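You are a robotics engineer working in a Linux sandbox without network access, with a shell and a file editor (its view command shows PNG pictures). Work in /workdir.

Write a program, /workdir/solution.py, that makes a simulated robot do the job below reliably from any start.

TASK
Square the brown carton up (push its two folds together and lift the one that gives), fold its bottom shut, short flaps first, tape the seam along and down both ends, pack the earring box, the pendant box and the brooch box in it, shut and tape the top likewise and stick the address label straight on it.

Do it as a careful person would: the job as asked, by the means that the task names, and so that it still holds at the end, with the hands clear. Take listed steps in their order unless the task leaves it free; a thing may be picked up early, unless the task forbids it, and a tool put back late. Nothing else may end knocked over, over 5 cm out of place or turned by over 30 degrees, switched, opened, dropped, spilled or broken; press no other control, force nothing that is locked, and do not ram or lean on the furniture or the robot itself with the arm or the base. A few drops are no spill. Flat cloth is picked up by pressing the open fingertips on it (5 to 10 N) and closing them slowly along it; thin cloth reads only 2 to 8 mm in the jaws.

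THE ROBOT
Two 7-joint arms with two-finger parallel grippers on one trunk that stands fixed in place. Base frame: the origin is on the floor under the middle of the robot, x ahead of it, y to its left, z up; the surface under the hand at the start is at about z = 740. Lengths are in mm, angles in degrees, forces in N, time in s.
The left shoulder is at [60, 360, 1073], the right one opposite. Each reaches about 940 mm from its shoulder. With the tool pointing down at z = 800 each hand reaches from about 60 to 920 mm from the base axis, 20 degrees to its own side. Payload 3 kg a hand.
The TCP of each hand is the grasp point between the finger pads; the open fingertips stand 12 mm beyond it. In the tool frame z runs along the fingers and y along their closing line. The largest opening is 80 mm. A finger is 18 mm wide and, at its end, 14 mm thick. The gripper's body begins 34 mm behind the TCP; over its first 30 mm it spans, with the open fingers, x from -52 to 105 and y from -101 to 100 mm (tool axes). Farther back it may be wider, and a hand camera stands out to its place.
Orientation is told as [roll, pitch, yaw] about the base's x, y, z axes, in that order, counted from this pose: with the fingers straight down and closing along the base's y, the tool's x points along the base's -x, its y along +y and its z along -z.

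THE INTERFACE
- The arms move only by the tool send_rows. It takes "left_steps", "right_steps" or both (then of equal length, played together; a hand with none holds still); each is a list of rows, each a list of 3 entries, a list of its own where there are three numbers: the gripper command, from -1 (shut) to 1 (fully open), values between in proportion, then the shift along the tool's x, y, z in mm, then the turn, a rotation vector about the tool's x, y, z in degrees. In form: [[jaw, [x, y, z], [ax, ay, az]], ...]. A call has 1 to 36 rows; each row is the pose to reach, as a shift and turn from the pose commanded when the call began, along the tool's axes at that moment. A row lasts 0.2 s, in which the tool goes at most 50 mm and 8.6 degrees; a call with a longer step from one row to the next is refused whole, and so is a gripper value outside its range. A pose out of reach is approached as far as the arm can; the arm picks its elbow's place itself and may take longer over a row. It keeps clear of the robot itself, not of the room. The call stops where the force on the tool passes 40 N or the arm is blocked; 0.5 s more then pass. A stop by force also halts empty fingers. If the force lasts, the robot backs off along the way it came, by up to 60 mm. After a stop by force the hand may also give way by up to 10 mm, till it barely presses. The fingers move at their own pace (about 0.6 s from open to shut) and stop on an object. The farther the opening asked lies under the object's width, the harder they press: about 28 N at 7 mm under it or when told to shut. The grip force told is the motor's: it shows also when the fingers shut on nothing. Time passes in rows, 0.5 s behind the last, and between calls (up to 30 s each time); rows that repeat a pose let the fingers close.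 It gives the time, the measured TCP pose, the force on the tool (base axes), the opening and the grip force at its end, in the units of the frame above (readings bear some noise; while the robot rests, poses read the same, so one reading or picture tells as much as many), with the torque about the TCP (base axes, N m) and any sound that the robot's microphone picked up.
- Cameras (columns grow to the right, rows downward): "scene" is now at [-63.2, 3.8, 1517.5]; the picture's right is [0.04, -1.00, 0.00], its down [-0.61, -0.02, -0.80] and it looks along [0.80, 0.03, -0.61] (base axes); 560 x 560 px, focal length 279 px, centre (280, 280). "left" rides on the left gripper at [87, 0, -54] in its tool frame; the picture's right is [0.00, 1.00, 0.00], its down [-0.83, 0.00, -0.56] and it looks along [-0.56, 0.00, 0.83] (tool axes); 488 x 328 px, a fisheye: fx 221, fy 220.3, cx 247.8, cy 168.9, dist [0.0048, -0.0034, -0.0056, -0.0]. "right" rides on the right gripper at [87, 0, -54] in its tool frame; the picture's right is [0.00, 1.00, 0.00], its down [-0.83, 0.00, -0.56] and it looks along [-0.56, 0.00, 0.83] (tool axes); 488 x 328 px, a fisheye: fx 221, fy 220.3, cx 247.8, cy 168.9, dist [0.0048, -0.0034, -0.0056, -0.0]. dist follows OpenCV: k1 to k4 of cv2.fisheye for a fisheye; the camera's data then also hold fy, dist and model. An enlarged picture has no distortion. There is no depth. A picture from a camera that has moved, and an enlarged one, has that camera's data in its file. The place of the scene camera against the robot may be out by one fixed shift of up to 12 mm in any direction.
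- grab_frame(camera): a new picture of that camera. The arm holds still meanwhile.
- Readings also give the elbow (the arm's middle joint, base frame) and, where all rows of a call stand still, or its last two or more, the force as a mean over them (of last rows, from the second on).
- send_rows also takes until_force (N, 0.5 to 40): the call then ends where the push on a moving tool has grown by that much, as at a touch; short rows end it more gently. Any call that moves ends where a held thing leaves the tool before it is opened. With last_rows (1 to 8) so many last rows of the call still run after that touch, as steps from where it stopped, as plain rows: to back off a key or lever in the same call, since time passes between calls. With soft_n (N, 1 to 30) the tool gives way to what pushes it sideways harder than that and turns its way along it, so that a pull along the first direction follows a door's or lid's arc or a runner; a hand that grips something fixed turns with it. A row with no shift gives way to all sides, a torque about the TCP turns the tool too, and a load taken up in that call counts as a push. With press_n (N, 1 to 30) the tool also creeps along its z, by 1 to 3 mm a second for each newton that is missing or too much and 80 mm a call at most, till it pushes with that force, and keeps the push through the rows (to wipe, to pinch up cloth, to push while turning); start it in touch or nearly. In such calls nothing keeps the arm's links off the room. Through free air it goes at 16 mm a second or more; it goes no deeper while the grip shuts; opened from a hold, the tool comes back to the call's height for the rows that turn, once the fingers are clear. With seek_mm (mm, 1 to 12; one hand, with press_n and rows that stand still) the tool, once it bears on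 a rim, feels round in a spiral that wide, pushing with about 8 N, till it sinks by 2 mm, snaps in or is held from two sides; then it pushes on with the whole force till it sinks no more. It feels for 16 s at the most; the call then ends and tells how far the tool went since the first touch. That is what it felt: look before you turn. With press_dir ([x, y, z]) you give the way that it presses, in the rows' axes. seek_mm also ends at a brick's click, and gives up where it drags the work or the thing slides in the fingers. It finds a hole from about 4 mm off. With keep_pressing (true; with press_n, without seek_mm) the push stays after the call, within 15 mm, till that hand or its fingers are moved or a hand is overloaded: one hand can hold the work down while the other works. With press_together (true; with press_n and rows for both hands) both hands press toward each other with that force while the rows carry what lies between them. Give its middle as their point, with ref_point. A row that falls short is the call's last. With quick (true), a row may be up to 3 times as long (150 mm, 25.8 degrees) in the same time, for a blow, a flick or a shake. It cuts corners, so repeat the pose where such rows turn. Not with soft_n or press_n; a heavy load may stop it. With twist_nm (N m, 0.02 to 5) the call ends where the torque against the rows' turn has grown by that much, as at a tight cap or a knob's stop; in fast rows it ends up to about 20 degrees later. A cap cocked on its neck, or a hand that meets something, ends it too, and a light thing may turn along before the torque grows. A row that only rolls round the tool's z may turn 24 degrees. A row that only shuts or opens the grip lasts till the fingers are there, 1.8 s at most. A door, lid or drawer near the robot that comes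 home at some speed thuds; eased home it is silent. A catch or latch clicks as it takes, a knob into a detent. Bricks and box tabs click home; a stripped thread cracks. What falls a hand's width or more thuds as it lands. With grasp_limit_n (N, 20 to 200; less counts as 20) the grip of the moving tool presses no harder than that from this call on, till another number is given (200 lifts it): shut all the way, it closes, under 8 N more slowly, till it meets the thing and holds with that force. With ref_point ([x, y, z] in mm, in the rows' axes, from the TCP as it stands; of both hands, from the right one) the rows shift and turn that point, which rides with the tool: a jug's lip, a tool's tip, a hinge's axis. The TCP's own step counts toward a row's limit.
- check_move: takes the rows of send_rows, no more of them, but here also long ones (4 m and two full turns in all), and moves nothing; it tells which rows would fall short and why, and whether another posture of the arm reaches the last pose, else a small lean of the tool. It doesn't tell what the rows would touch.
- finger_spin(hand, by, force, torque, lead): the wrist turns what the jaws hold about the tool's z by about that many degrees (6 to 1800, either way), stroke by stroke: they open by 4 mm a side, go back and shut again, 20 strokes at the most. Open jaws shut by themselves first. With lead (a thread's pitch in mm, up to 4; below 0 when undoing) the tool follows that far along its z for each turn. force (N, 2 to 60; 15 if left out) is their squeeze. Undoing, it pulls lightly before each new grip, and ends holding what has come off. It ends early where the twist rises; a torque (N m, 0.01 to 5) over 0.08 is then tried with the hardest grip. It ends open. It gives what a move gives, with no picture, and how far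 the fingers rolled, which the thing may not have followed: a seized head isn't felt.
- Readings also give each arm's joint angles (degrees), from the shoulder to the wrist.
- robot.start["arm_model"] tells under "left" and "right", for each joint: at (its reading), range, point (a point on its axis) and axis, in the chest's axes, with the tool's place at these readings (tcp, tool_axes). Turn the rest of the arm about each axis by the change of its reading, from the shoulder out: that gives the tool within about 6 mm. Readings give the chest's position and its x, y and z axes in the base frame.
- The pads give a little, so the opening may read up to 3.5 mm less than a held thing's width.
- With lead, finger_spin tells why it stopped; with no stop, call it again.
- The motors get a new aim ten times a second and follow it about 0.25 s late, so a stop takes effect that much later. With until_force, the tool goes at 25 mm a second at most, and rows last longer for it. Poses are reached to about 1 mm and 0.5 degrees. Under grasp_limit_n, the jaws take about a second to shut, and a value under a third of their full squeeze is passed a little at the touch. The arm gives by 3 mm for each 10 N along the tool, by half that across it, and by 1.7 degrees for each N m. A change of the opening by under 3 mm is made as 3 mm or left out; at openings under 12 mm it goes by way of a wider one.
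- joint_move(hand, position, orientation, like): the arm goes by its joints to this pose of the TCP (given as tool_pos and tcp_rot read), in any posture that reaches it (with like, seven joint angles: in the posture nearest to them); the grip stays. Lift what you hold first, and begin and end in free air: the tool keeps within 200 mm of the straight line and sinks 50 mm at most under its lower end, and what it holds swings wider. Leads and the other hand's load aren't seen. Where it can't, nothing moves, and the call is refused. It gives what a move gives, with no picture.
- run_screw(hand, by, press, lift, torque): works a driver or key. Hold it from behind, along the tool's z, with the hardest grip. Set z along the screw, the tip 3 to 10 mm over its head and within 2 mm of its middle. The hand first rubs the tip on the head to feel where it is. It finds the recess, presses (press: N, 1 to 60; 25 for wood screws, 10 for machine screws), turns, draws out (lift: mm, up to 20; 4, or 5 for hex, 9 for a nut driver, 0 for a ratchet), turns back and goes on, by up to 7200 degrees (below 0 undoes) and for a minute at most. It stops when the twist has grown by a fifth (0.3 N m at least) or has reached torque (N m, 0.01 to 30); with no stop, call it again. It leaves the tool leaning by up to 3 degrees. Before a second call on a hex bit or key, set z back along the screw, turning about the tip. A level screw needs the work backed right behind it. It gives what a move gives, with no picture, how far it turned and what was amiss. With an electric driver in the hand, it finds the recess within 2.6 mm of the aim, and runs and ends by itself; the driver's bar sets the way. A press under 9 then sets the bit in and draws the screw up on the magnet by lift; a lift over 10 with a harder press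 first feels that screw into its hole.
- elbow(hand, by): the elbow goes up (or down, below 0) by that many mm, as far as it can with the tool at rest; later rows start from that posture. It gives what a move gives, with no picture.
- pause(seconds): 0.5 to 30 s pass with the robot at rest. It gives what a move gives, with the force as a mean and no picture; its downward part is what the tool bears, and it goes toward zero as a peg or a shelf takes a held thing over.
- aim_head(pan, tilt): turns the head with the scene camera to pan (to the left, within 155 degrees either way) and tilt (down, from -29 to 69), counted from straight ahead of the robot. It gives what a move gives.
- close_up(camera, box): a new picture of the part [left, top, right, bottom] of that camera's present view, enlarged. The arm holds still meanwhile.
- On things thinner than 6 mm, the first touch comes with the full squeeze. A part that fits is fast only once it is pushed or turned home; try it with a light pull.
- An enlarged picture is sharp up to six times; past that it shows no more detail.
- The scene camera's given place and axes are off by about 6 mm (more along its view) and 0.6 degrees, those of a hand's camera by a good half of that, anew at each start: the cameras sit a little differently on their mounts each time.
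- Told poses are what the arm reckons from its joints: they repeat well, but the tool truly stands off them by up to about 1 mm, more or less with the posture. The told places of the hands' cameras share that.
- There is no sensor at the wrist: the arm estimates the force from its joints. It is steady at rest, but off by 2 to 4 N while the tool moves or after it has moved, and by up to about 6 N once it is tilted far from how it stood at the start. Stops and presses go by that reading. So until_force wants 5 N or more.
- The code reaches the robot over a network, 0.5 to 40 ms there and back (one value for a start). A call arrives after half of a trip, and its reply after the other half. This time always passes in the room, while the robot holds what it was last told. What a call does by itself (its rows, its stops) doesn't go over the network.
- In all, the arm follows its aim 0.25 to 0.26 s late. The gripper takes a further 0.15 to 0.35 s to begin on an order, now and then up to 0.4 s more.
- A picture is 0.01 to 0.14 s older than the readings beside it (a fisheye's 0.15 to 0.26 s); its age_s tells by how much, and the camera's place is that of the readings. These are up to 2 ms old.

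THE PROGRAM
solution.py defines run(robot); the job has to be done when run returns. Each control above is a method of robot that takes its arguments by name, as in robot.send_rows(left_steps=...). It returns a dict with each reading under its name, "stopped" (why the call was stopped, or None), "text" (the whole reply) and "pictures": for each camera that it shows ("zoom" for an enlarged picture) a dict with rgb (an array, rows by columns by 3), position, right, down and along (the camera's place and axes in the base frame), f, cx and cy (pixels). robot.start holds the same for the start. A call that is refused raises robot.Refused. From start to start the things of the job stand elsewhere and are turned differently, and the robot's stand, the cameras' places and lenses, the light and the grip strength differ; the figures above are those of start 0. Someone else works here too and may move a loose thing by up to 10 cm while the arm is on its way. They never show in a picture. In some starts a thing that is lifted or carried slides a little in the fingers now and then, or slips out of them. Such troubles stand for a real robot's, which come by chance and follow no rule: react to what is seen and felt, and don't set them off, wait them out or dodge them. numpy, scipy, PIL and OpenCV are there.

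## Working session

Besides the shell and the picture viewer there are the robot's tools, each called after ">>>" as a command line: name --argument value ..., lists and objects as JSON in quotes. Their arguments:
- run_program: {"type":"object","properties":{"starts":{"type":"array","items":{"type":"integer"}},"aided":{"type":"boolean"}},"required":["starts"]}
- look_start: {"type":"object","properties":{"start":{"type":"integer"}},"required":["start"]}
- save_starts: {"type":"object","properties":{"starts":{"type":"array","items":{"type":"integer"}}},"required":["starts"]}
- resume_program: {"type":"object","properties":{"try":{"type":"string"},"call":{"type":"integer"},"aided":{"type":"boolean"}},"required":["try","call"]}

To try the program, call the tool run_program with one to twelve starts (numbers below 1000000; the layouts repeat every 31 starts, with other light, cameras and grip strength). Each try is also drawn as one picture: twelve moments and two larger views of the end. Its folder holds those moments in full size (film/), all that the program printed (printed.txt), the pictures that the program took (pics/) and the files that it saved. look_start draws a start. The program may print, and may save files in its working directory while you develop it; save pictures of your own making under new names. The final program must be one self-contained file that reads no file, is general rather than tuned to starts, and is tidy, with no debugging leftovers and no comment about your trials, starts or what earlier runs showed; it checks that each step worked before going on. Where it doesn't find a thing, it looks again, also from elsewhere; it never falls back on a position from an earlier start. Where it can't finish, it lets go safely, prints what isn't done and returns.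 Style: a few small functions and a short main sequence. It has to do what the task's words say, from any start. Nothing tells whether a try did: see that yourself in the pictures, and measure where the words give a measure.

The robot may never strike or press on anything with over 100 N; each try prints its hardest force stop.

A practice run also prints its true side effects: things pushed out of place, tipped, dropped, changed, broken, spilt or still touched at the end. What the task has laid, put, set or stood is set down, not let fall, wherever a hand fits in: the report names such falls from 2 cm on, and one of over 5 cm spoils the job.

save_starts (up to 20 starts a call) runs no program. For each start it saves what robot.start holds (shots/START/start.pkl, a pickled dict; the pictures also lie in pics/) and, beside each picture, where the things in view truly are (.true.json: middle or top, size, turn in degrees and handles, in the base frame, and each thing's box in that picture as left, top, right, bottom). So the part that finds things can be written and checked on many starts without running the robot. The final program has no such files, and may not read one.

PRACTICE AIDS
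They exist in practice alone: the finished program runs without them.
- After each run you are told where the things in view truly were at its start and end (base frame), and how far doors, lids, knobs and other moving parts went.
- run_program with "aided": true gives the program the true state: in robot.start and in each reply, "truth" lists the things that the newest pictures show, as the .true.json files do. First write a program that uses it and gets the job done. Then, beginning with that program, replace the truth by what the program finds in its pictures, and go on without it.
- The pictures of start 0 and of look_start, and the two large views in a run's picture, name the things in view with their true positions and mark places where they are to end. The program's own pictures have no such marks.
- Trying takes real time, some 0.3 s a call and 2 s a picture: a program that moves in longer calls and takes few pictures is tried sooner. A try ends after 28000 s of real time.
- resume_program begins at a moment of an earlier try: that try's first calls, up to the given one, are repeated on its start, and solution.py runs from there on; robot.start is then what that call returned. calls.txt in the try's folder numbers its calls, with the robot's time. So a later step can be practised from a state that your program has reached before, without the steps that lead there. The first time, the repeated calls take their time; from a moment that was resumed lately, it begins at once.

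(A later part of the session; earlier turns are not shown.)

```bash
cd /workdir && cat dev/p0_core.py; cat dev/p2_do.py
```

```text
"""Squares a flat carton up, tapes its bottom, packs three boxes, tapes its top and labels it.

Things are found by fitting their edges to the cameras' pictures. Lengths are in mm and angles in degrees, in the
base frame. The sequence is in run, at the end.
"""
import re
from collections import namedtuple
from contextlib import suppress
from functools import partial
from itertools import islice, permutations, product

import cv2
import numpy as np
from scipy.optimize import least_squares
from scipy.spatial.transform import Rotation

LEFT, RIGHT = 'left', 'right'
SIDE = {LEFT: 1, RIGHT: -1}
EY, UP = np.eye(3)[1:]
DOWN = np.diag([-1., 1., -1.])      # tool axes at roll, pitch, yaw = 0
EASY_JOINTS = [0, 0, 0, 130, 0, 50, 0]
TABLE = 740.

# The carton, by its inner faces, on which its creases lie.
CARD, HALF_LENGTH, HALF_WIDTH, HALF_HEIGHT, FLAP, SLOT = 3.5, 110., 75., 50.7, 76.4, 2.75
RIM_BOTTOM_UP, RIM_UPRIGHT = 917., 843.3    # height of the upper long creases
LABEL, FEEDER_TOP = (114, 76, .4), 815.
PACKING_TILT = 23
GUN_TILT = 17       # the hand's camera then backs the handle's end, so that the gun cannot sag in the fingers
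BOXES = {'earring box': (52, 52, 30), 'pendant box': (85, 52, 28), 'brooch box': (56, 45, 32)}

Pose = namedtuple('Pose', 'p R jaw')        # TCP, tool axes, opening in mm
Place = namedtuple('Place', 'O X Y')        # a point and two level axes
Table = namedtuple('Table', 'front left')   # the x and the y of two edges
Grip = namedtuple('Grip', 'hand quarter tilt depth')     # a way to hold a box
Move = namedtuple('Move', 'act name grip to')            # of a box
Match = namedtuple('Match', 'samples pixels normals weight met lit')


class Failed(Exception):
    """A step did not work and could not be made good."""


class Stopped(Failed):
    """A move or a grip went wrong; the step may be tried again."""


def check(condition, trouble):
    if not condition:
        raise Stopped(trouble)


# ---------------------------------------------------------------- geometry

def vec(*v):
    return np.array(v, float)


def sin(deg):
    return np.sin(np.radians(deg))


def cos(deg):
    return np.cos(np.radians(deg))


def unit(v):
    return np.asarray(v, float) / np.linalg.norm(v)


def heading(deg):
    return vec(cos(deg), sin(deg), 0)


def bearing(v):
    return np.degrees(np.arctan2(v[1], v[0]))


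def wrap(deg, period=360):
    return (deg + period / 2) % period - period / 2


def turn(axis, deg):
    return Rotation.from_rotvec(unit(axis) * deg, degrees=True).as_matrix()


def place(x, y, yaw, z=TABLE):
    return Place(vec(x, y, z), heading(yaw), heading(yaw + 90))


def axes(fingers, camera):
    """Tool axes with the fingers along one way and the camera on the side of the other."""
    z = unit(fingers)
    x = unit(camera - (camera @ z) * z)
    return np.column_stack([x, np.cross(z, x), z])


def leaning(towards, deg):
    """The way of fingers that point down and by deg towards a level direction."""
    return towards * sin(deg) - UP * cos(deg)


def shifted(pose, by):
    return pose._replace(p=pose.p + by)


def swing_and_twist(hand, R):
    """Lean of the tool and bearing of its camera, counted the way round that the wrist can go."""
    axis = np.cross(-UP, R[:, 2])
    swing = axis / (np.linalg.norm(axis) + 1e-9) * np.degrees(np.arccos(np.clip(-R[2, 2], -1, 1)))
    twist = bearing(Rotation.from_rotvec(-swing, degrees=True).apply(R[:, 0]))
    return np.r_[swing, SIDE[hand] * ((SIDE[hand] * twist + 60) % 360 - 60)]


def between(hand, a, b, k):
    s = swing_and_twist(hand, a.R) * (1 - k) + swing_and_twist(hand, b.R) * k
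    R = Rotation.from_rotvec(s[:3], degrees=True).as_matrix() @ axes(-UP, heading(s[3]))
    return Pose(a.p + (b.p - a.p) * k, R, a.jaw + (b.jaw - a.jaw) * k)


# -------------------------------------------------------------------- arms

class Arms:
    """Moves the hands through poses given in the base frame."""

    def __init__(self, robot):
        self.robot = robot
        self.now = dict(robot.start)
        self.aim = {hand: self.measured(hand, self.width(hand)) for hand in SIDE}
        self.holding = dict.fromkeys(SIDE, False)
        self.source = {}        # where a hand took the thing that it carries
        self.asked = {}

    def measured(self, hand, jaw):
        R = Rotation.from_euler('xyz', self.now[hand + '_tcp_rot'], degrees=True).as_matrix() @ DOWN
        return Pose(vec(*self.now[hand + '_tool_pos']), R, jaw)

    def width(self, hand):
        return self.now[hand + '_grip_width']

    def force(self, hand):
        return vec(*self.now[hand + '_contact_force'])

    def rows(self, hand, poses):
        p0, R0, _ = self.aim[hand]
        return [[float(np.clip(jaw / 40 - 1, -1, 1)), (R0.T @ (p - p0)).tolist(),
                 Rotation.from_matrix(R0.T @ R).as_rotvec(degrees=True).tolist()] for p, R, jaw in poses]

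    def sample(self, ways, speed, spin):
        """Cuts the hands' ways into rows that pass their waypoints together."""
        last, paths = dict(self.aim), {hand: [] for hand in ways}
        for i in range(max(map(len, ways.values()))):
            goal = {hand: way[min(i, len(way) - 1)] for hand, way in ways.items()}
            need = max(max(np.linalg.norm(goal[h].p - last[h].p) / speed,
                           np.linalg.norm(swing_and_twist(h, goal[h].R) - swing_and_twist(h, last[h].R)) / spin,
                           abs(goal[h].jaw - last[h].jaw) / 25) for h in ways)
            n = max(1, int(np.ceil(need - 1e-6)))
            for hand in ways:
                paths[hand] += [between(hand, last[hand], goal[hand], k / n) for k in range(1, n + 1)]
            last = goal
        return paths

    def send(self, paths, **options):
        """Makes one call; returns why it fell short, or None."""
        try:
            reply = self.robot.send_rows(**{h + '_steps': self.rows(h, path) for h, path in paths.items()}, **options)
        except self.robot.Refused as refusal:
            reply = {**self.robot.pause(seconds=.5), 'stopped': str(refusal)}
        self.now.update(reply)
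        return reply['stopped'] or next((line for line in reply['text'].split('\n') if 'out of reach' in line), None)

    def attempt(self, ways, speed=35, spin=6, **options):
        """Takes each hand through its poses (mm and degrees a row); returns why it stopped, or None."""
        ways = {hand: [way] if isinstance(way, Pose) else list(way) for hand, way in ways.items()}
        paths = self.sample(ways, speed, spin)
        while any(paths.values()):
            part = {hand: path[:36] for hand, path in paths.items()}
            stopped = self.send(part, **options)
            for hand, path in part.items():
                self.aim[hand] = self.measured(hand, path[-1].jaw) if stopped else path[-1]
            done = 36
            if stopped:
                # Card that slides out from between parted fingers was never held: go on.
                parted = re.search(r'row (\d+) \((left|right) hand\): the held thing left', stopped)
                if not parted or self.holding[parted[2]]:
                    return stopped
                done = int(parted[1]) - 1
            paths = {hand: path[done:] for hand, path in paths.items()}
        return None

    def move(self, ways, speed=35, spin=6, **options):
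        stopped = self.attempt(ways, speed, spin, **options)
        if stopped:
            raise Stopped('a move was stopped: ' + stopped)

    def shift(self, hand, by, speed=20):
        self.move({hand: shifted(self.aim[hand], by)}, speed)

    def grip(self, hand, jaw):
        """Sets the opening and returns what it reads then."""
        self.aim[hand] = self.aim[hand]._replace(jaw=jaw)
        self.holding[hand] = False
        self.source.pop(hand, None)
        self.attempt({hand: [self.aim[hand]] * 4})
        self.holding[hand] = self.now[hand + '_gripper_force'] > 3
        return self.width(hand)

    def route(self, hand, goal, height):
        """Up to a height, across, and down to the goal."""
        return [shifted(pose, UP * max(0, height - pose.p[2])) for pose in (self.aim[hand], goal)] + [goal]

    def travel(self, goals, height):
        self.move({hand: self.route(hand, goal, height) for hand, goal in goals.items()})

    def reaches(self, hand, way):
        """Whether the parked hand can go this way."""
        key = hand, np.round([np.vstack([pose.p, pose.R * 100]) for pose in way]).tobytes()
        if key not in self.asked:
            path = self.sample({hand: way}, 70, 16)[hand]
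            rows = self.rows(hand, path[::-int(np.ceil(len(path) / 36))][::-1])
            self.asked[key] = 'every row is in reach' in self.robot.check_move(**{hand + '_steps': rows})['text']
        return self.asked[key]

    def park(self, *hands):
        """Clear of the work and of the head's view of it, with the elbows up."""
        goals = {hand: Pose(vec(480, SIDE[hand] * 500, 1040), DOWN, 80) for hand in hands or SIDE}
        stopped = self.attempt({hand: self.route(hand, goal, 1000) for hand, goal in goals.items()})
        check(not stopped or 'out of reach' in stopped, f'a move was stopped: {stopped}')
        for hand, goal in goals.items():
            twisted = np.abs(np.subtract(self.now[hand + '_joint angles'], EASY_JOINTS)).max() > 45
            if twisted or np.linalg.norm(self.measured(hand, 80).p - goal.p) > 2.5:
                self.now.update(self.robot.joint_move(hand=hand, position=goal.p.tolist(),
                                                      orientation=[0, 0, 0], like=EASY_JOINTS))
                self.aim[hand] = self.measured(hand, 80) if self.now['stopped'] else goal


# ---------------------------------------------------------------- squaring

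def drag_flat(arms, flat, goal, spots):
    """Slides the flat carton, towards the robot first, under the fingertips of each hand at its spot along it."""
    def pressing(at, hand, up=0):
        height, lean = (16.5, 10) if hand == LEFT else (19.5, 0)
        return Pose(at.O + at.X * spots[hand] + UP * (height + up), axes(leaning(at.X, lean), at.X), 60)
    arms.travel({hand: pressing(flat, hand, 20) for hand in spots}, 900)
    arms.move({hand: pressing(flat, hand) for hand in spots}, 4)
    nearer = flat._replace(O=vec(goal.O[0], *flat.O[1:]))
    arms.move({hand: [pressing(nearer, hand), pressing(goal, hand)] for hand in spots}, 10, 2)
    arms.move({hand: pressing(goal, hand, 20) for hand in spots}, 5)


def raise_fold(arms, flat):
    """Pushes the two folds together and lifts the right one, which gives."""
    O, X, Y = flat

    def hands(angle, push):
        lean = np.clip(angle - 20, 0, 42)
        R = axes(leaning(X, lean), X)
        left = O + X * (push - HALF_LENGTH) + UP * (1.5 + lean * .155) - R @ vec(9, 0, 12)
        right = (O + X * (HALF_LENGTH + 9 - push + 2 * HALF_WIDTH * cos(angle) + CARD * sin(angle))
                 + UP * (14 + 2 * HALF_WIDTH * max(0, sin(angle) - .035)))
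        return Pose(left, R, 80), Pose(right, axes(-UP, X), 80)
    left, right = hands(0, -8)
    arms.travel({LEFT: shifted(left, UP * 30), RIGHT: shifted(right, UP * 30)}, 900)
    arms.move({LEFT: left, RIGHT: right}, 10)
    arms.move(both([hands(0, 13)] * 3), 4)
    arms.move(both(hands(a, np.interp(a, [8, 20, 40, 80], [13, 7, 3, 2])) for a in range(4, 77, 4)), 6)
    arms.move({RIGHT: [hands(a, -1)[1] for a in range(68, 19, -8)]}, 10)
    arms.move({RIGHT: shifted(arms.aim[RIGHT], X * 15 + UP * 10), LEFT: shifted(arms.aim[LEFT], UP * 15 - X * 8)}, 10)


def behind_wall(flat, angle, push=2):
    """The left fingertips low against the left wall, which stands at that angle, so that the carton cannot slide."""
    O, X, Y = flat
    lean = np.clip(angle - 22, 20, 58)
    R = axes(leaning(X, lean), X)
    height = 2 + max(18 * sin(lean), 61 * sin(lean) - 46 * cos(lean) + 5)
    wall = ((height - CARD) * cos(angle) - CARD) / sin(angle) - HALF_LENGTH
    return Pose(O + X * (wall + push) + UP * height - R @ vec(9, 0, 12), R, 80)


def astride_fold(flat, angle, press):
    """A right fingertip on either side of the upper fold; they part as it opens, or it would wedge itself in."""
    O, X, Y = flat
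    lean, seat, jaw = min(50, 90 - angle / 2), max(angle, 45), np.interp(angle, [35, 86], [16, 36])
    fold = O + X * HALF_LENGTH + UP * CARD + (X * cos(angle) + UP * sin(angle)) * (2 * HALF_WIDTH - press)
    lower = fold + UP * (CARD - jaw * sin(lean)) + X * (CARD + (CARD - jaw * sin(lean)) * cos(seat)) / sin(seat)
    fingers = leaning(-X, lean)
    return Pose(lower + (UP * sin(lean) - X * cos(lean)) * jaw / 2 - fingers * 12, axes(fingers, -Y), jaw)


def break_creases(arms, flat, rest):
    """Bends the walls past square, so that they spring back less."""
    X, stop, straddle = flat.X, partial(behind_wall, flat), partial(astride_fold, flat)
    grip = straddle(rest, 0)
    arms.travel({RIGHT: shifted(grip, X * 25 + UP * 50), LEFT: shifted(stop(rest), UP * 20 - X * 8)}, 0)
    arms.move({RIGHT: [shifted(grip, X * 20), grip], LEFT: stop(rest, 0)}, 10)
    arms.move(both((stop(a, 4), straddle(a, np.interp(a, [30, 80], [1, 3]))) for a in range(30, 81, 10)), 8, 4)
    arms.move({LEFT: stop(86), RIGHT: straddle(86, 4)}, 4)
    press = 4
    for _ in range(3):      # the table's friction takes over from the left hand
        press += np.clip((24 - arms.force(RIGHT)[2]) / 3, -3, 4)
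        arms.move({RIGHT: straddle(86, press)}, 3)
    arms.shift(LEFT, (UP - X) * 30, 10)
    arms.shift(LEFT, UP * 130 - X * 150, 35)
    for a in (95, 105, 115, 125, 135):
        arms.move({RIGHT: straddle(a, np.interp(a, [95, 135], [press, 2]))}, 8, 4)
    arms.move({RIGHT: [straddle(a, -2) for a in range(125, 74, -10)]}, 10, 4)
    arms.shift(RIGHT, (X + UP * .7) * 45, 10)


def both(pairs):
    """Pairs of left and right poses as ways for the two hands."""
    return dict(zip((LEFT, RIGHT), zip(*pairs)))


def palms(left, right, across, slant=0):
    """Level hands whose fingertips touch two points from either side; across runs from left to right."""
    towards_robot = np.cross(across, UP)
    turns = [axes(way * cos(slant) - towards_robot * sin(slant), towards_robot) for way in (across, -across)]
    return [Pose(point - R @ vec(9 * (slant > 0), 0, 12), R, 16) for point, R in zip((left, right), turns)]


def roll_over(arms, across, middle, lift, goal):
    """Lifts what the hands squeeze, turns its near side up and sets its middle down at goal."""
    held = arms.aim[LEFT], arms.aim[RIGHT]

    def carried(angle, at, gap=0):
        Q = turn(across, -angle)
        return [Pose(at + Q @ (p - middle - R[:, 2] * gap), Q @ R, jaw) for p, R, jaw in held]
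    top, over = middle + UP * lift, vec(goal[0], goal[1], middle[2] + lift)
    arms.move(both([carried(0, top)] + [carried(90 * k, top + (over - top) * k) for k in np.arange(1, 19) / 18]), 12)
    arms.move(both([carried(90, goal + UP * 8)]), 12)
    arms.move(both([carried(90, goal), carried(90, goal, 12)]), 3)
    arms.move(both([carried(90, goal, 40)]), 12)


def stand_up(arms, flat, rest, goal):
    """Squeezes the lying sleeve square and stands it on its top flaps."""
    O, X, Y = flat

    def squeeze(angle, push):
        wall, out = X * cos(angle) + UP * sin(angle), X * sin(angle) - UP * cos(angle)
        left = O + UP * CARD - X * (HALF_LENGTH - push) + wall * 97 - out * CARD - UP * 21.5
        right = O + UP * CARD + X * (HALF_LENGTH - push) + wall * 143 + out * CARD - UP * 21.5
        return palms(left + UP * 43, right, X)
    left, right = squeeze(rest, -35)
    arms.travel({LEFT: left, RIGHT: right}, 930)
    arms.move(both([squeeze(rest, -5)]), 15)
    arms.move(both([squeeze(rest, 1)] + [squeeze(a, 2) for a in np.linspace(rest, 90, 5)[1:]] + [squeeze(90, 8)]), 4)
    roll_over(arms, X, O + UP * (CARD + HALF_WIDTH), 85, vec(*goal, RIM_BOTTOM_UP - HALF_HEIGHT + 1))


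def flip(arms, carton):
    """Turns the carton from bottom up to upright, in two quarter turns by its long walls."""
    O, X, Y = carton
    end, wall = HALF_LENGTH + CARD, HALF_WIDTH + CARD
    middle = vec(O[0], O[1], RIM_BOTTOM_UP - HALF_HEIGHT)
    on_end = vec(O[0] + 35, O[1], TABLE + end)
    upright = vec(O[0], O[1], RIM_UPRIGHT - HALF_HEIGHT)
    for start, grip, lift, goal in ((middle, middle, 65, on_end), (on_end, on_end - X * 30 + UP * 10, 40, upright)):
        def squeeze(push):
            return palms(grip + Y * (wall - push), grip - Y * (wall - push), -Y, 20)
        arms.travel(dict(zip((LEFT, RIGHT), squeeze(-35))), 900)
        arms.move(both([squeeze(-5)]), 15)
        arms.move(both([squeeze(7)]), 3)
        roll_over(arms, -Y, start, lift, goal + UP * .5)


# ------------------------------------------------------------------- flaps

def folding(crease, inwards, camera, angle, radius, lean, jaw, finger=1):
    """The pose in which the leading (1) or trailing (-1) fingertip holds a flap at an angle from upright."""
    fingers = leaning(inwards, lean)
    closing = inwards * cos(lean) + UP * sin(lean)
    outer = UP * sin(angle) - inwards * cos(angle)
    tip = crease + radius * (inwards * sin(angle) + UP * cos(angle)) + outer * (CARD + 6.75 * abs(closing @ outer))
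    return Pose(tip - closing * finger * (jaw / 2 + 6.75) - fingers * 12, axes(fingers, camera), jaw)


def fold_short_flaps(arms, carton, furthest=174):
    """Both at once, far past level, from where they spring back to level. The seam lies across the table."""
    O, X, Y = carton

    def hands(angle):
        return [folding(O + end * HALF_LENGTH - UP * 3.9, -end, -Y, angle, 38, min(45, (190 - angle) * .7), 64)
                for end in (-X, X)]
    left, right = hands(-25)
    arms.travel({LEFT: shifted(left, UP * 40 - X * 45), RIGHT: shifted(right, UP * 40 + X * 45)}, O[2] + 110)
    arms.move(both([(left, right)]), 20)
    arms.move(both(hands(a) for a in [*range(0, 161, 10), furthest, furthest]), 5, 4)
    arms.move(both(hands(a) for a in range(150, 69, -20)), 6, 4)
    arms.move({LEFT: shifted(arms.aim[LEFT], UP * 80 - X * 50), RIGHT: shifted(arms.aim[RIGHT], UP * 80 + X * 50)})


def spread_long_flaps(arms, carton):
    """Bends both long flaps outwards, to let a hand in. The seam points ahead."""
    O, X, Y = carton

    def hands(angle):
        return [folding(O + side * (HALF_WIDTH + CARD), side, -X, angle, 56, -35, 56, -1) for side in (Y, -Y)]
    left, right = hands(-8)
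    arms.travel({LEFT: shifted(left, UP * 45), RIGHT: shifted(right, UP * 45)}, O[2] + 130)
    arms.move(both([(left, right)]), 12)
    arms.move(both(hands(a) for a in range(0, 101, 10)), 6)
    arms.move({hand: shifted(arms.aim[hand], UP * 110) for hand in SIDE}, 12)


def fold_long_flaps(arms, carton, spread):
    """Both at once, to level; they spring back half way. The seam points ahead."""
    O, X, Y = carton

    def hands(angle):
        return [folding(O + side * HALF_WIDTH + X * 15, -side, -X, angle, 45, 48, 70) for side in (Y, -Y)]
    left, right = hands(-spread - 22)
    arms.travel({LEFT: shifted(left, (UP + Y) * 45), RIGHT: shifted(right, (UP - Y) * 45)}, O[2] + 110)
    arms.move(both([(left, right)]), 15)
    arms.move(both(hands(a) for a in [*np.arange(-spread, 91, 10), 98]), 6)
    arms.move(both(hands(a) for a in (75, 55, 35)), 10)
    arms.move({LEFT: shifted(arms.aim[LEFT], (UP + Y) * 45), RIGHT: shifted(arms.aim[RIGHT], (UP - Y) * 45)})


def swivel(arms, carton, flaps, goal):
    """Pinches the flap that is to face left and slides the carton to goal."""
    sides = [-carton.Y, carton.X, carton.Y, -carton.X]
    across = int(abs(goal.X[1]) > .7)
    n = max((across, across + 2), key=lambda n: sides[n] @ heading(135))
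    along = -leaning(sides[n], .65 * flaps[n])
    crease = carton.O + sides[n] * ((HALF_WIDTH, HALF_LENGTH)[across] + CARD / 2) - UP * 3.9 * across
    pinch = Pose(crease + along * 66, axes(-along, np.cross(sides[n], UP)), 72)
    arms.travel({LEFT: shifted(pinch, along * 45)}, carton.O[2] + 120)
    arms.move({LEFT: pinch}, 12)
    check(1 < arms.grip(LEFT, 0) < 6, 'the flap is not between the fingers')
    angle, way = wrap(bearing(-goal.X if across else goal.Y) - bearing(sides[n])), []
    for k in np.arange(1, 25) / 24:
        Q, middle = turn(UP, angle * k), carton.O + (goal.O - carton.O) * k
        way.append(Pose(middle + Q @ (pinch.p - carton.O) + UP * min(1, 12 * (1 - k)), Q @ pinch.R, 0))
    arms.move({LEFT: way}, 10)
    arms.grip(LEFT, pinch.jaw)
    arms.shift(LEFT, Q @ along * 45)


# ---------------------------------------------------- taking, putting down

def take(arms, hand, pose, jaw, width, beside=0):
    """Goes down beside a pose, then to it, and shuts the fingers to jaw on a thing of that width."""
    arms.move({hand: shifted(pose, beside + UP * 35)}, 20)
    arms.move({hand: [shifted(pose, beside), pose]}, 5, until_force=10)
    check(abs(arms.grip(hand, jaw) - width) < 4 and arms.holding[hand], 'the fingers hold nothing of the right width')
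    arms.source[hand] = pose
    arms.shift(hand, UP * 15, 8)


def put_down(arms, hand, pose, height):
    shut = pose._replace(jaw=arms.aim[hand].jaw)
    arms.move({hand: arms.route(hand, shifted(shut, UP * 25), height)}, 25)
    arms.attempt({hand: shifted(shut, UP * .5)}, 5, until_force=10)
    arms.grip(hand, pose.jaw)
    arms.shift(hand, UP * 70)


# ------------------------------------------------------------------ taping

def on_gun(gun, back=0):
    return Pose(gun.O - gun.X * back, axes(leaning(gun.X, GUN_TILT), -gun.X), 44)


def slide_gun(arms, gun, by):
    """Draws the lying gun nearer, or pushes it back, by the end of its handle."""
    take(arms, RIGHT, on_gun(gun, 100), 0, 22)
    put_down(arms, RIGHT, on_gun(gun, 100 + by), 0)


def holding_gun(roller, handle, side):
    """The right hand's pose for the place of the gun's roller, the way of its handle and the side of its roll."""
    fingers = np.cross(handle, side) * cos(GUN_TILT - 1) - handle * sin(GUN_TILT - 1)
    return Pose(roller + handle * 169 + side * 36, axes(fingers, handle), 0)


def gun_at(carton, x, z, tilt, y=0):
    """With the roller x along the seam and z over the shut flaps."""
    O, X, Y = carton
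    handle = UP * cos(tilt) - X * sin(tilt)
    return holding_gun(O + X * x + Y * y + UP * (z + 2), handle, np.cross(Y, handle))


def bring_gun(arms, carton):
    """Takes the gun behind the carton, low and with its weight over the roller: if it fell, it would fall flat."""
    O, X, Y = carton

    def low(x, y, yaw, rise, lean=20):
        Q = np.c_[X, Y, UP] @ turn(UP, yaw) @ turn(EY, rise) @ turn(UP, lean)
        return holding_gun(vec(*O[:2], TABLE + 50) + X * x + Y * y, -Q[:, 0], Q[:, 1])
    way = (160, -385, -45, 22), (120, -370, -60, 55), (150, -260, -80, 68), (145, -130, -90, 80, 5)
    arms.move({RIGHT: [low(*at) for at in way]})
    arms.move({RIGHT: gun_at(carton, 134, -41, -1)}, 30)


def hold_long_flaps(arms, carton):
    """The left fingers get astride both long flaps and press them down."""
    O, X, Y = carton

    def astride(angle, press=0):
        return Pose(O - X * 80 + UP * (12 + CARD + 60 * cos(angle) - press), axes(-UP, -X),
                    min(80, 2 * (HALF_WIDTH - 60 * sin(angle) + CARD * cos(angle))))
    arms.travel({LEFT: astride(30, -25)}, O[2] + 110)
    arms.move({LEFT: [astride(a) for a in range(30, 91, 4)] + [astride(90, 10)]}, 5)
    check(arms.force(LEFT)[2] < 26, 'the long flaps do not go down')


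def tape_seam(arms, carton):
    """Up the far end and along the seam. The left hand gives way once the tape holds the flaps down."""
    gun = partial(gun_at, carton)
    arms.move({RIGHT: gun(113, -40, -1)}, 4)
    arms.move({RIGHT: gun(104, 2, -1)}, 4)
    check(re.search(r'\brip\b', arms.now['text']), 'no tape is heard to come off the roll')
    arms.move({RIGHT: [gun(107, 22, -1), gun(102, 22, 1), gun(98, 14, 3), gun(90, 11, 3), gun(40, 11, 3)]}, 4, 3)
    check(arms.width(RIGHT) < 25, 'the roller is caught at the far edge')
    arms.shift(LEFT, UP * 30, 6)
    arms.shift(LEFT, carton.Y * 170 + UP * 20, 35)
    arms.move({RIGHT: [gun(10, 10, 12), gun(-100, 10, 12), gun(-105, 9, 35)]}, 6, 5)


def tape_near_end(arms, carton):
    """Round the edge and down, then the blade cuts the tape. The left hand holds the carton meanwhile."""
    O, X, Y = carton
    gun, R = partial(gun_at, carton), axes(leaning(-Y, 30), Y)
    hold = Pose(O + X * 30 + Y * 45 + UP * 2 - R @ vec(-9, 0, 12), R, 80)
    arms.move({LEFT: [shifted(hold, UP * 50), shifted(hold, UP * 8)]}, 20)
    arms.move({LEFT: shifted(hold, -UP * 6)}, 4)
    edge = (-112, 10, 45), (-120, 9, 55), (-127, 3, 62), (-129, -5, 66), (-127, -11, 72)
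    arms.move({RIGHT: [gun(*at) for at in edge]}, 4, 3)
    arms.move({RIGHT: gun(-121, -11, 74)}, 4, 3)
    arms.move({RIGHT: gun(-118, -35, 74)}, 4, 3)
    arms.move({RIGHT: [gun(-118, -35, 60), gun(-112, -35, 38)]}, 4, 3)
    arms.move({RIGHT: gun(-150, -37, 38)}, 4)
    arms.move({RIGHT: gun(-150, 0, 15, -150), LEFT: shifted(hold, UP * 50)}, 15)


# --------------------------------------------------------------- labelling

def pinching(tip, along, slope, jaw):
    """Fingers one above the other that point along a level way and slope down to tip."""
    fingers = leaning(along, 90 - slope)
    return Pose(tip - fingers * 12, axes(fingers, np.cross(UP, along)), jaw)


def take_label(arms, label):
    """Pinches the end that overhangs the feeder and peels the label off."""
    tip = label.O - label.X * 42

    def at(back, up, jaw):
        return pinching(tip - label.X * back + UP * up, label.X, 42, jaw)
    arms.travel({LEFT: at(40, 50, 34)}, 960)
    arms.move({LEFT: [at(30, 8, 34), at(0, 2, 34)]}, 8)
    arms.attempt({LEFT: [at(0, 2 + k, 34 - 4.25 * k) for k in range(1, 9)]})     # it may come off with a jerk
    arms.grip(LEFT, 0)
    arms.move({LEFT: [at(2, 30, 0), at(12, 55, 0), at(35, 100, 0)]}, 5)


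def lay_label(arms, carton):
    """Lays the label on the left flap, free end first; the right hand holds the carton, then presses that end on."""
    O, X, Y = carton
    end = O + UP * 2 + X * 57 + Y * 33

    def at(rise, slope, above=0, jaw=0):
        return pinching(end + (UP * sin(rise) - X * cos(rise)) * 98 + UP * above, X, slope, jaw)

    def pressing(x, y, up):
        return Pose(O + X * x + Y * y + UP * up - leaning(Y, 30) * 12, axes(leaning(Y, 30), X), 0)
    arms.travel({LEFT: at(42, 30, 25), RIGHT: pressing(70, -45, 19)}, 1000)
    arms.move({RIGHT: pressing(70, -45, -2)}, 4)
    arms.move({LEFT: [at(42, 30), at(30, 30), at(18, 38), at(9, 45)]}, 5, 3)
    arms.holding[LEFT] = False
    arms.move({LEFT: at(9, 45, 5, 14)}, 1)
    arms.shift(LEFT, -X * 39, 3)
    away = shifted(arms.aim[LEFT], UP * 50 + Y * 30)
    arms.move({LEFT: away, RIGHT: [pressing(70, -45, 16), pressing(42, 33, 16)]}, 30)
    arms.move({RIGHT: [pressing(42, 33, up) for up in (-2, -2, -2, 20)]}, 6)


def dab_label(arms, label):
    """Presses the label on all over with the right fingertips."""
    def at(x, up, jaw):
        return Pose(label.O + label.X * x + UP * (12 + up), axes(-UP, -label.X), jaw)
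    arms.travel({RIGHT: at(46, 15, 0)}, 950)
    for jaw, way in ((0, 1), (22, -1), (44, 1)):
        arms.grip(RIGHT, jaw)
        arms.move({RIGHT: [at(x * way, up, jaw) for x in np.linspace(46, -46, 6) for up in (6, -5, -5, -5, 6)]}, 8)
    arms.shift(RIGHT, UP * 50)
```

```bash
cd /workdir && cat dev/p1_see.py
```

```text
# ------------------------------------------------------------------ shapes

def block(centre, half, R=np.eye(3)):
    """A cuboid as one array: its three axes, its middle and its half sizes."""
    return np.vstack([np.transpose(R), centre, half])


def moved(blocks, R, to):
    blocks = np.array(blocks)
    blocks[:, :4] = blocks[:, :4] @ R.T
    blocks[:, 3] += to
    return blocks


def within(blocks, points):
    """Each point in the axes of each block."""
    return np.einsum('bij,pbj->pbi', blocks[:, :3], points[:, None] - blocks[:, 3])


def distance(blocks, points):
    """From each point to each block, below 0 inside."""
    beyond = np.abs(within(blocks, points)) - blocks[:, 4]
    return np.linalg.norm(np.maximum(beyond, 0), axis=2) + np.minimum(beyond.max(axis=2), 0)


def hidden(blocks, points, eye):
    """Whether a block stands between each point and the eye."""
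    start = within(blocks, points)
    way = within(blocks, eye[None]) - start + 1e-9
    ends = (np.multiply.outer([-1, 1], blocks[:, 4] - .2)[:, None] - start) / way
    enter, leave = ends.min(axis=0).max(axis=2), ends.max(axis=0).min(axis=2)
    return ((enter < leave) & (leave > 0) & (enter < 1)).any(axis=1)


def edge_samples(blocks, step):
    """Points on the free edges: the block's number, then in its axes the place, the edge's way and two faces."""
    samples, eye = [], np.eye(3)
    for n, half in enumerate(blocks[:, 4]):
        for k in np.flatnonzero(half > 10):
            spots = np.linspace(-1, 1, max(3, int(2 * half[k] / step))) * (1 - 4 / half[k])
            samples += [[[n] * 3, np.roll([t, a, b], k) * half, eye[k], eye[k - 2] * a, eye[k - 1] * b]
                        for a, b, t in product((-1, 1), (-1, 1), spots)]
    samples = np.array(samples)
    return samples[(distance(blocks, on_blocks(blocks, samples)[0]) < .8).sum(axis=1) == 1]


def on_blocks(blocks, samples):
    """The samples' places, ways and faces in the base frame."""
    own = blocks[samples[:, 0, 0].astype(int)]
    points, *ways = np.einsum('pki,pij->kpj', samples[:, 1:], own[:, :3])
    return points + own[:, 3], *ways


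def sleeve(angle, upper, lower):
    """Walls and flaps of the carton about its middle, the seam along x and the flaps' angles from open."""
    side = heading(angle) * 2 * HALF_WIDTH
    corners = [vec(-HALF_LENGTH, -HALF_WIDTH, 0), vec(HALF_LENGTH, -HALF_WIDTH, 0)]
    corners += [corners[1] + side, corners[0] + side, corners[0]]
    blocks = []
    for n, (p, q) in enumerate(zip(corners, corners[1:])):
        along, half = unit(q - p), np.linalg.norm(q - p) / 2
        out, height = np.cross(along, UP), HALF_HEIGHT - 3.9 * (n % 2)
        middle = (p + q + out * CARD) / 2
        blocks.append(block(middle, (half, CARD / 2, height), np.c_[along, out, UP]))
        for end, fold in ((UP, upper[n]), (-UP, lower)):
            way = end * cos(fold) - out * sin(fold)
            blocks.append(block(middle + end * height + way * FLAP / 2, (half - SLOT, CARD / 2, FLAP / 2),
                                np.c_[along, np.cross(way, along), way]))
    return blocks


def lying_shape(x, y, yaw, angle=2):
    O, X, Y = place(x, y, yaw)
    return moved(sleeve(angle, [0] * 4, 0), np.c_[X, UP, -Y], O + UP * (HALF_WIDTH + CARD))


def standing_shape(rim, x, y, yaw, skew, *flaps):
    """With how far it is out of square, and the angles of its four upper flaps unless they are shut."""
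    blocks = sleeve(90 - skew, flaps or [90] * 4, 0 if rim == RIM_BOTTOM_UP else 90)
    return moved(blocks, turn(UP, yaw), vec(x, y, rim - HALF_HEIGHT) - heading(yaw) * HALF_WIDTH * sin(skew))


def carton_shape(carton, angles):
    (x, y, z), yaw = carton.O, bearing(carton.X)
    return lying_shape(x, y, yaw, *angles) if z == TABLE else standing_shape(z, x, y, yaw, 0, *angles)


def cuboid_shape(size, top, x, y, yaw):
    return block(vec(x, y, top - size[2] / 2), np.divide(size, 2), turn(UP, yaw))[None]


def box_form(name):
    """The box's shape as a function of its x, y and yaw."""
    return partial(cuboid_shape, BOXES[name], TABLE + BOXES[name][2])


def hand_shape(pose):
    fingers = [block((0, s * (pose.jaw / 2 + half), z), (9, half, length))
               for s in (-1, 1) for half, z, length in ((7, -2, 14), (12, -25, 9))]
    body = [block((0, 0, -49), (22, 101, 15)), block((0, 0, -82), (31, 101, 18)),
            block((-41, 0, -61), (11, 25, 19)), block((62, 0, -66), (43, 14, 18)), block((0, 0, -180), (48, 48, 80))]
    return moved(fingers + body, pose.R, pose.p)


# ----------------------------------------------------------------- cameras

class View:
    """A picture, with the error of its camera's mount (mm and degrees, in the mount's axes)."""

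    def __init__(self, picture, error, hand=None):
        self.picture, self.error, self.maps = picture, error, {}
        self.eye = vec(*picture['position'])
        self.mount = hand.R if hand else np.eye(3)
        self.screen = hand_shape(hand)[:5] + np.outer([0, 0, 0, 0, 1], [2, 2, 2]) if hand else None
        self.rgb = picture['rgb'].astype(np.float32)
        tone = cv2.GaussianBlur(np.log(self.rgb + 20), (0, 0), .9)
        self.slopes = [cv2.Sobel(tone, cv2.CV_32F, 1 - k, k) / 8 for k in (0, 1)]

    def project(self, points, error=None):
        error, pic = self.error if error is None else error, self.picture
        twist = Rotation.from_rotvec(self.mount @ error[3:], degrees=True).as_matrix()
        seen = (points - self.eye - self.mount @ error[:3]) @ twist @ np.c_[pic['right'], pic['down'], pic['along']]
        off = np.hypot(seen[..., 0], seen[..., 1]) + 1e-9
        if pic.get('model') == 'fisheye':
            angle = np.arctan2(off, seen[..., 2])
            radius = angle * np.polyval([*pic['dist'][::-1], 1], np.minimum(angle, 1.4) ** 2)
        else:
            radius = off / np.maximum(seen[..., 2], 1)
        return (seen[..., :2] * (radius / off)[..., None] * [pic['f'], pic.get('fy', pic['f'])]
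                + [pic['cx'] - .5, pic['cy'] - .5])

    def read(self, image, pixels):
        pixels = pixels.astype(np.float32)
        return cv2.remap(image, pixels[..., 0], pixels[..., 1], cv2.INTER_LINEAR)

    def visible(self, blocks, samples):
        """The samples in view, their pixels, their normals, and 1 or -1 where those lead onto or off a lit top."""
        points, ways, one, other = on_blocks(blocks, samples)
        pixels = self.project(points)
        inside = ((pixels > 4) & (pixels < np.subtract(self.rgb.shape[1::-1], 5))).all(axis=1)
        inside &= ~hidden(blocks if self.screen is None else np.vstack([blocks, self.screen]), points, self.eye)
        normals = (self.project(points + ways) - pixels)[:, ::-1] * [1, -1]
        normals /= np.linalg.norm(normals, axis=1, keepdims=True) + 1e-9
        inwards = -other * (one[:, 2:] > .8) - one * (other[:, 2:] > .8)
        lit = np.sign(((self.project(points + inwards) - pixels) * normals).sum(axis=1))
        return samples[inside], pixels[inside], normals[inside], lit[inside]

    def scale(self, point):
        """Pixels to a mm at that point."""
        return self.picture['f'] / np.linalg.norm(point - self.eye)

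    def colours(self, points):
        return self.read(self.rgb, self.project(points))

    def plan(self, z, corner, size):
        """The picture as seen from above on the plane z, a pixel to a mm, rows along x."""
        return self.colours(np.dstack([*np.indices(size), np.zeros(size)]) + vec(*corner, z))

    def edge_strength(self, pixels, normals, lit):
        """From 0 to 1: how clear an edge with each normal is at that row of pixels."""
        dx, dy = (self.read(slope, pixels) for slope in self.slopes)
        nx, ny = normals.T[:, :, None, None]
        across, along = dx * nx + dy * ny, dx * ny - dy * nx
        clear = np.maximum(np.linalg.norm(across, axis=2) - np.linalg.norm(along, axis=2), 0)
        clear *= across.sum(axis=2) * lit[:, None] >= 0
        return clear / (clear + .05)

    def edge_maps(self, blur):
        """Edge strengths for normals 15 degrees apart, widened by blur pixels."""
        if blur not in self.maps:
            pixels = np.dstack(np.indices(self.rgb.shape[:2])[::-1])
            maps = (self.edge_strength(pixels, heading(a)[None, :2], vec(1)) for a in range(0, 360, 15))
            self.maps[blur] = np.array([cv2.GaussianBlur(cv2.dilate(m, np.ones((blur,) * 2)), (0, 0), blur / 3)
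                                        for m in maps])
        return self.maps[blur]

    def search(self, shape, pose, reach, index=2, changes=(0,)):
        """The pose that meets most edges, up to reach mm away and with one of its numbers changed."""
        step = np.clip(reach / 10, 2, 6)
        grid = np.array([(x, y, 0) for x, y in product(np.arange(-reach, reach + 1, step), repeat=2)])
        maps, best = self.edge_maps(int(step * self.scale(vec(*pose[:2], TABLE)) / 2) * 2 + 1), (-np.inf, pose)
        for change in changes:
            tried = pose + np.eye(len(pose))[index] * change
            blocks = shape(*tried)
            samples, _, normals, lit = self.visible(blocks, edge_samples(blocks, 14))
            pixels = self.project(on_blocks(blocks, samples)[0] + grid[:, None]).round().astype(int)
            u, v = np.clip(pixels, 0, np.subtract(self.rgb.shape[1::-1], 1)).transpose(2, 0, 1)
            way = np.round(bearing(normals.T) / 15).astype(int) % 24
            strength = np.maximum(maps[way, v, u] * (lit >= 0), maps[way - 12, v, u] * (lit <= 0))
            score = (strength - .3) @ (1 + abs(lit))
            if score.max() > best[0]:
                best = score.max(), np.r_[tried[:2] + grid[score.argmax(), :2], tried[2:]]
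        return best[1]

    def match(self, blocks, reach):
        """Pairs each visible edge sample with the likeliest edge of the picture within reach mm."""
        samples, pixels, normals, lit = self.visible(blocks, edge_samples(blocks, 7))
        if not len(samples):
            return Match(samples, pixels, normals, lit, lit, lit)
        span = max(2., reach * self.scale(blocks[0, 3]))
        offsets = np.arange(-span, span + .1, .25)
        line = pixels[:, None] + normals[:, None] * offsets[:, None]
        tangents = (normals[:, ::-1] * [1, -1])[:, None]
        strength = np.mean([self.edge_strength(line + tangents * k, normals, lit) for k in (-2, 0, 2)], axis=0)
        strength = cv2.GaussianBlur(strength, (7, 1), 0)
        peaks = np.zeros_like(strength)
        peaks[:, 1:-1] = strength[:, 1:-1] * (strength[:, 1:-1] >= np.maximum(strength[:, :-2], strength[:, 2:]))
        pick = np.arange(len(samples)), (peaks * np.exp(-(offsets / span) ** 2)).argmax(axis=1)
        off = offsets[pick[1]] / span
        return Match(samples, line[pick], normals, peaks[pick] * (1 + abs(lit)) / np.sqrt(1 + (2.5 * off) ** 2),
                     (peaks[pick] > .25) & (abs(off) < .7), lit != 0)


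def refine(shape, pose, views, errors=(), tops=1):
    """Fits a shape's pose, and the given camera errors, to the views' edges.

    Also gives the share of edges that are met, in which those of lit tops count tops times.
    """
    n, first = len(pose), np.concatenate([pose, *errors])
    usual = np.r_[pose, np.zeros(6 * len(errors))]
    spread = np.r_[[20, 20, 10], [6] * (n - 3), [6, 6, 6, .4, .4, .4] * len(errors)]

    def unpack(values):
        for k, error in enumerate(errors):
            error[:] = values[n + 6 * k:n + 6 * k + 6]
        return shape(*values[:n])

    def misses(values):
        blocks = unpack(values)
        return np.concatenate([(values - usual) / spread] + [
            ((view.project(on_blocks(blocks, m.samples)[0]) - m.pixels) * m.normals).sum(axis=1) * m.weight / 2
            for view, m in zip(views, matches)])
    values = first
    for reach in (8, 8, 6, 4, 3, 2, 2):
        matches = [view.match(unpack(values), reach) for view in views]
        values = least_squares(misses, values, x_scale=spread, max_nfev=3).x
    unpack(values)
    met, worth = np.hstack([(m.met, np.where(m.lit, tops, 1)) for m in matches])
    return values[:n], met @ worth / max(worth.sum(), 20 * tops)


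def tint(rgb):
    """Red over green and green over blue, which shade does not change."""
    return -np.diff(np.log(rgb + 2), axis=-1)


def peaks(image, count, least):
    """The highest places of an image, at least 30 pixels apart."""
    image, least = image.copy(), max(least, image.max() / 3)
    for _ in range(count):
        peak = np.unravel_index(image.argmax(), image.shape)
        if image[peak] > least:
            yield np.array(peak, float)
        cv2.circle(image, (int(peak[1]), int(peak[0])), 30, -9, -1)


# ------------------------------------------------------------------ seeing

class Eyes:
    """Finds things with the three cameras. The arms are parked when a search begins."""

    def __init__(self, arms):
        self.arms, self.robot = arms, arms.robot
        self.errors = {camera: np.zeros(6) for camera in ('scene', LEFT, RIGHT)}
        self.wide = View(self.robot.start['pictures']['scene'], self.errors['scene'])
        self.table = None
        self.feeder = np.empty((0, 5, 3))

    def head(self, point, radius):
        half = radius * self.wide.scale(point)
        middle = np.clip(self.wide.project(point), half, len(self.wide.rgb) - half - 1)
        box = np.r_[middle - half, middle + half].round().astype(int).tolist()
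        return View(self.robot.close_up(camera='scene', box=box)['pictures']['zoom'], self.errors['scene'])

    def hand(self, hand):
        self.arms.now.update(self.robot.pause(seconds=.5))
        picture = self.robot.grab_frame(camera=hand)['pictures'][hand]
        return View(picture, self.errors[hand], self.arms.measured(hand, self.arms.width(hand)))

    def looks(self, point, radius):
        """Views of a place: from the head, then from a free hand above it."""
        yield self.head(point, radius)
        hand = LEFT if point[1] > -100 or self.arms.holding[RIGHT] else RIGHT
        for x, y in ((540, 30), (620, 150)):
            if not self.arms.holding[hand]:
                self.arms.travel({hand: Pose(vec(x, point[1] + SIDE[hand] * y, 1060), DOWN, 80)}, 1040)
                view = self.hand(hand)
                self.arms.park(hand)
                yield view

    def calibrate(self, flat):
        """Finds the errors of the cameras' mounts from several views of the flat carton."""
        x, y, _ = flat.O + flat.X * 75
        stations = {RIGHT: [(x - 60, y, 970, 180, 0), (x, y - 80, 970, -90, 0), (x - 30, y + 60, 930, 110, 0)],
                    LEFT: [(x - 130, max(y + 130, -90), 990, 180, 15), (x - 60, max(y + 200, -70), 970, 100, 20)]}
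        views = []
        for hand, stops in stations.items():
            for *p, camera, lean in stops:
                self.arms.travel({hand: Pose(vec(*p), axes(leaning(-EY, lean), heading(camera)), 80)}, 970)
                views.append(self.hand(hand))
            self.arms.park(hand)
        views.append(self.head(vec(x, y, TABLE), 270))
        for error in self.errors.values():
            error[:] = 0
        seen = [view.search(lying_shape, vec(*flat.O[:2], bearing(flat.X)), 40, 2, (-2, 0, 2)) for view in views]
        pose = np.median(seen[:-1], axis=0)
        self.errors['scene'][:2] = pose[:2] - seen[-1][:2]
        pose, share = refine(lying_shape, pose, views, self.errors.values())
        return share > .75 and np.ptp(seen[:-1], axis=0).max() < 25

    def lying(self, guess, last):
        """The carton on its front wall and the angle of its short walls, which was last."""
        for view in self.looks(guess.O + guess.X * 60 + UP * 40, 330):
            for reach, turns, angles in ((20, range(-4, 5, 2), range(2, 100, 3)), (150, range(-39, 40, 3), last)):
                pose = view.search(lying_shape, vec(*guess.O[:2], bearing(guess.X), 0), 20, 3, angles)
                pose = view.search(lying_shape, pose, reach, 2, turns)
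                pose, share = refine(lying_shape, view.search(lying_shape, pose, 6, 3, range(-4, 5)), [view])
                if share > .6:
                    return place(*pose[:3]), pose[3:]
        raise Failed('the lying carton is not to be seen')

    def standing(self, guess, flaps):
        """The standing carton and the angles of its upper flaps, which are expected near flaps."""
        shape = partial(standing_shape, guess.O[2])
        for view in self.looks(guess.O - UP * 40, 230):
            for reach, turns, swing in ((20, range(-6, 7, 2), 20), (120, range(-90, 91, 4), 90)):
                pose = view.search(shape, vec(*guess.O[:2], bearing(guess.X), 0, *flaps), reach, 2, turns)
                for k in range(4, len(pose)):
                    pose = view.search(shape, pose, 0, k, [a for a in range(-swing, swing + 1, 5) if pose[k] + a < 105])
                fits = [refine(shape, view.search(shape, pose, 10, 2, [change]), [view]) for change in (-3, 0, 3)]
                pose, share = max(fits, key=lambda fit: fit[1])
                if share > .55:
                    return place(*pose[:3], guess.O[2]), pose[4:]
        raise Failed('the standing carton is not to be seen')

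    def taped(self, carton):
        """Whether tape covers the whole seam and goes at least 30 mm down the near end."""
        O, X, Y = carton
        view = self.head(O - UP * 40, 230)

        def covered(start, way, distances):
            line = start + UP * 2 + np.outer(distances, way)
            redness = tint(view.colours(line + np.multiply.outer([-60, -9, 9, 60], Y)[:, None])).sum(axis=2)
            return np.mean(redness[1:3].min(axis=0) - redness[[0, 3]].mean(axis=0) > .3) > .9
        return covered(O, X, range(-100, 101, 5)) and covered(O - X * (HALF_LENGTH + CARD), -UP, range(10, 34, 2))

    def find_table(self):
        """The near and the left edge of the table."""
        plan = self.head(vec(680, 150, TABLE), 400).plan(TABLE, (470, -50), (450, 570))
        tone = np.log(cv2.GaussianBlur(plan, (0, 0), 1.5) + 20)
        front = 4 + int(np.quantile((tone[8:200, :220] - tone[:192, :220]).mean(axis=2), .25, axis=1).argmax())
        steps = np.quantile(np.linalg.norm(tone[front:, 208:] - tone[front:, 200:-8], axis=2), .15, axis=0)
        self.table = Table(470 + front, 154 + int(np.argmax(steps > steps.max() / 2)))

    def paleness(self, view, top, corner):
        """The table from above at that height, 1 where something is lighter and less brown than the wood."""
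        size = 450, self.table.left + 262
        wood = view.plan(TABLE, corner + (20, 280), (320, size[1] - 280)).reshape(-1, 3)
        wood = np.median(wood[wood.any(axis=1)], axis=0)
        plan = cv2.GaussianBlur(view.plan(top, corner, size), (0, 0), 1.5)
        pale = (plan[..., 1] > 1.15 * wood[1]) & (tint(plan).sum(axis=2) < tint(wood).sum() - .15)
        pale[:, -1] = False
        return cv2.morphologyEx(pale.astype(np.float32), cv2.MORPH_TOPHAT, np.ones((1, 150)))   # drops the wide placard

    def pale_things(self, view, shapes, top, side, turns):
        """The x, y and yaw of named shapes, about side mm wide, told apart by how their edges fit the pale patches."""
        corner, fits, found = vec(self.table.front, -280), [], {}
        pale = self.paleness(view, top, corner)
        inner, outer = (cv2.blur(pale, (k, k), borderType=cv2.BORDER_CONSTANT)[:360] for k in (side * 2 // 3, side * 3))
        for peak, (name, shape) in product(peaks(inner - outer, 7, .2), shapes.items()):
            pose, share = refine(shape, view.search(shape, vec(*corner + peak, 0), 20, 2, turns), [view], tops=3)
            if top == FEEDER_TOP or not hidden(self.feeder, vec(*pose[:2], top)[None], view.eye)[0]:
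                colour = view.read(inner, (pose[:2] - corner)[None, None, ::-1])[0, 0]
                fits.append((share * min(1, 2 * colour), name, pose))
        for share, name, pose in sorted(fits, key=lambda fit: -fit[0]):
            if share > .7 and name not in found and all(np.hypot(*(pose - at)[:2]) > 42 for at in found.values()):
                found[name] = pose
        return found

    def boxes(self, names):
        """The x, y and yaw of each named box on the table."""
        shapes, found = {name: box_form(name) for name in names}, {}
        for view in self.looks(vec(720, 100, TABLE), 360):
            found = {**self.pale_things(view, shapes, TABLE + 30, 52, range(0, 180, 6)), **found}
            if len(found) == len(names):
                return {name: found[name] for name in names}
        raise Failed('not to be seen: ' + ', '.join(name for name in names if name not in found))

    def box_below(self, hand, name, guess):
        """A box as the hand that is about to take it sees it."""
        view, shape = self.hand(hand), box_form(name)
        pose, share = refine(shape, view.search(shape, guess, 12, 2, range(-8, 9, 2)), [view], tops=3)
        check(share > .66, f'the {name} is no longer where it was')
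        return pose

    def label(self):
        """The label on its feeder, X pointing away from the end that overhangs."""
        shapes = {'label': partial(cuboid_shape, LABEL, FEEDER_TOP)}
        for view in self.looks(vec(820, 120, FEEDER_TOP), 280):
            for pose in self.pale_things(view, shapes, FEEDER_TOP, 90, range(-48, 49, 4)).values():
                self.feeder = feeder_shape(place(*pose, FEEDER_TOP))
                return place(*pose, FEEDER_TOP)
        raise Failed('the label is not to be seen')

    def label_on(self, carton):
        """The label on the carton's left flap, or None."""
        middle = carton.O + carton.Y * 35 + UP * 2
        view, shape = self.head(middle, 150), partial(cuboid_shape, LABEL, middle[2])
        pose = view.search(shape, vec(*middle[:2], bearing(carton.X)), 40, 2, range(-30, 31, 2))
        pose, share = refine(shape, pose, [view])
        return place(*pose, middle[2]) if share > .75 else None

    def gun_below(self):
        """From the right hand: where to take the lying tape gun, X pointing to its roller, or None."""
        view, corner, parts = self.hand(RIGHT), vec(480, -800), {}
        for part, z in (('handle', 785), ('hub', 798)):
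            r, g, b = view.plan(z, corner, (540, 650)).transpose(2, 0, 1)
            red = ((r > 1.7 * g) & (r - g > 3 * abs(g - b)) & (r > 50)).astype(np.uint8)
            count, numbers = cv2.connectedComponents(cv2.morphologyEx(red, cv2.MORPH_OPEN, np.ones((5, 5))))
            for blob in sorted((np.argwhere(numbers == k) + corner for k in range(1, count)), key=len):
                if len(blob) > 600:
                    spread, ways = np.linalg.eigh(np.cov(blob.T))
                    if (spread[1] > 5 * spread[0]) == (part == 'handle'):
                        parts[part] = vec(*blob.mean(axis=0), 0), vec(*ways[:, 1], 0)
        if len(parts) < 2:
            return None
        (middle, along), (hub, _) = parts['handle'], parts['hub']
        along *= np.sign((hub - middle) @ along)
        ahead, aside = (hub - middle) @ along, np.cross(along, hub - middle)[2]
        if not (90 < ahead < 150 and 10 < aside < 40):      # as it would be with the gun upside down
            return None
        return Place(middle + along * (ahead - 60) + UP * 769, along, np.cross(UP, along))

    def gun(self):
        """The tape gun; the right hand ends above it."""
        for x, y in ((680, -550), (640, -450), (640, -650), (760, -500), (760, -380)):
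            self.arms.travel({RIGHT: Pose(vec(x, y, 1020), DOWN, 52)}, 1020)
            gun = self.gun_below()
            for _ in range(4 if gun else 0):
                self.arms.move({RIGHT: Pose(vec(min(gun.O[0] + 20, 760), gun.O[1], 970), axes(-UP, -gun.X), 52)})
                last, gun = gun, self.gun_below()
                if not gun:
                    break
                if np.linalg.norm(gun.O - last.O) < 15:
                    return gun
        raise Failed('the tape gun is not to be seen')
```

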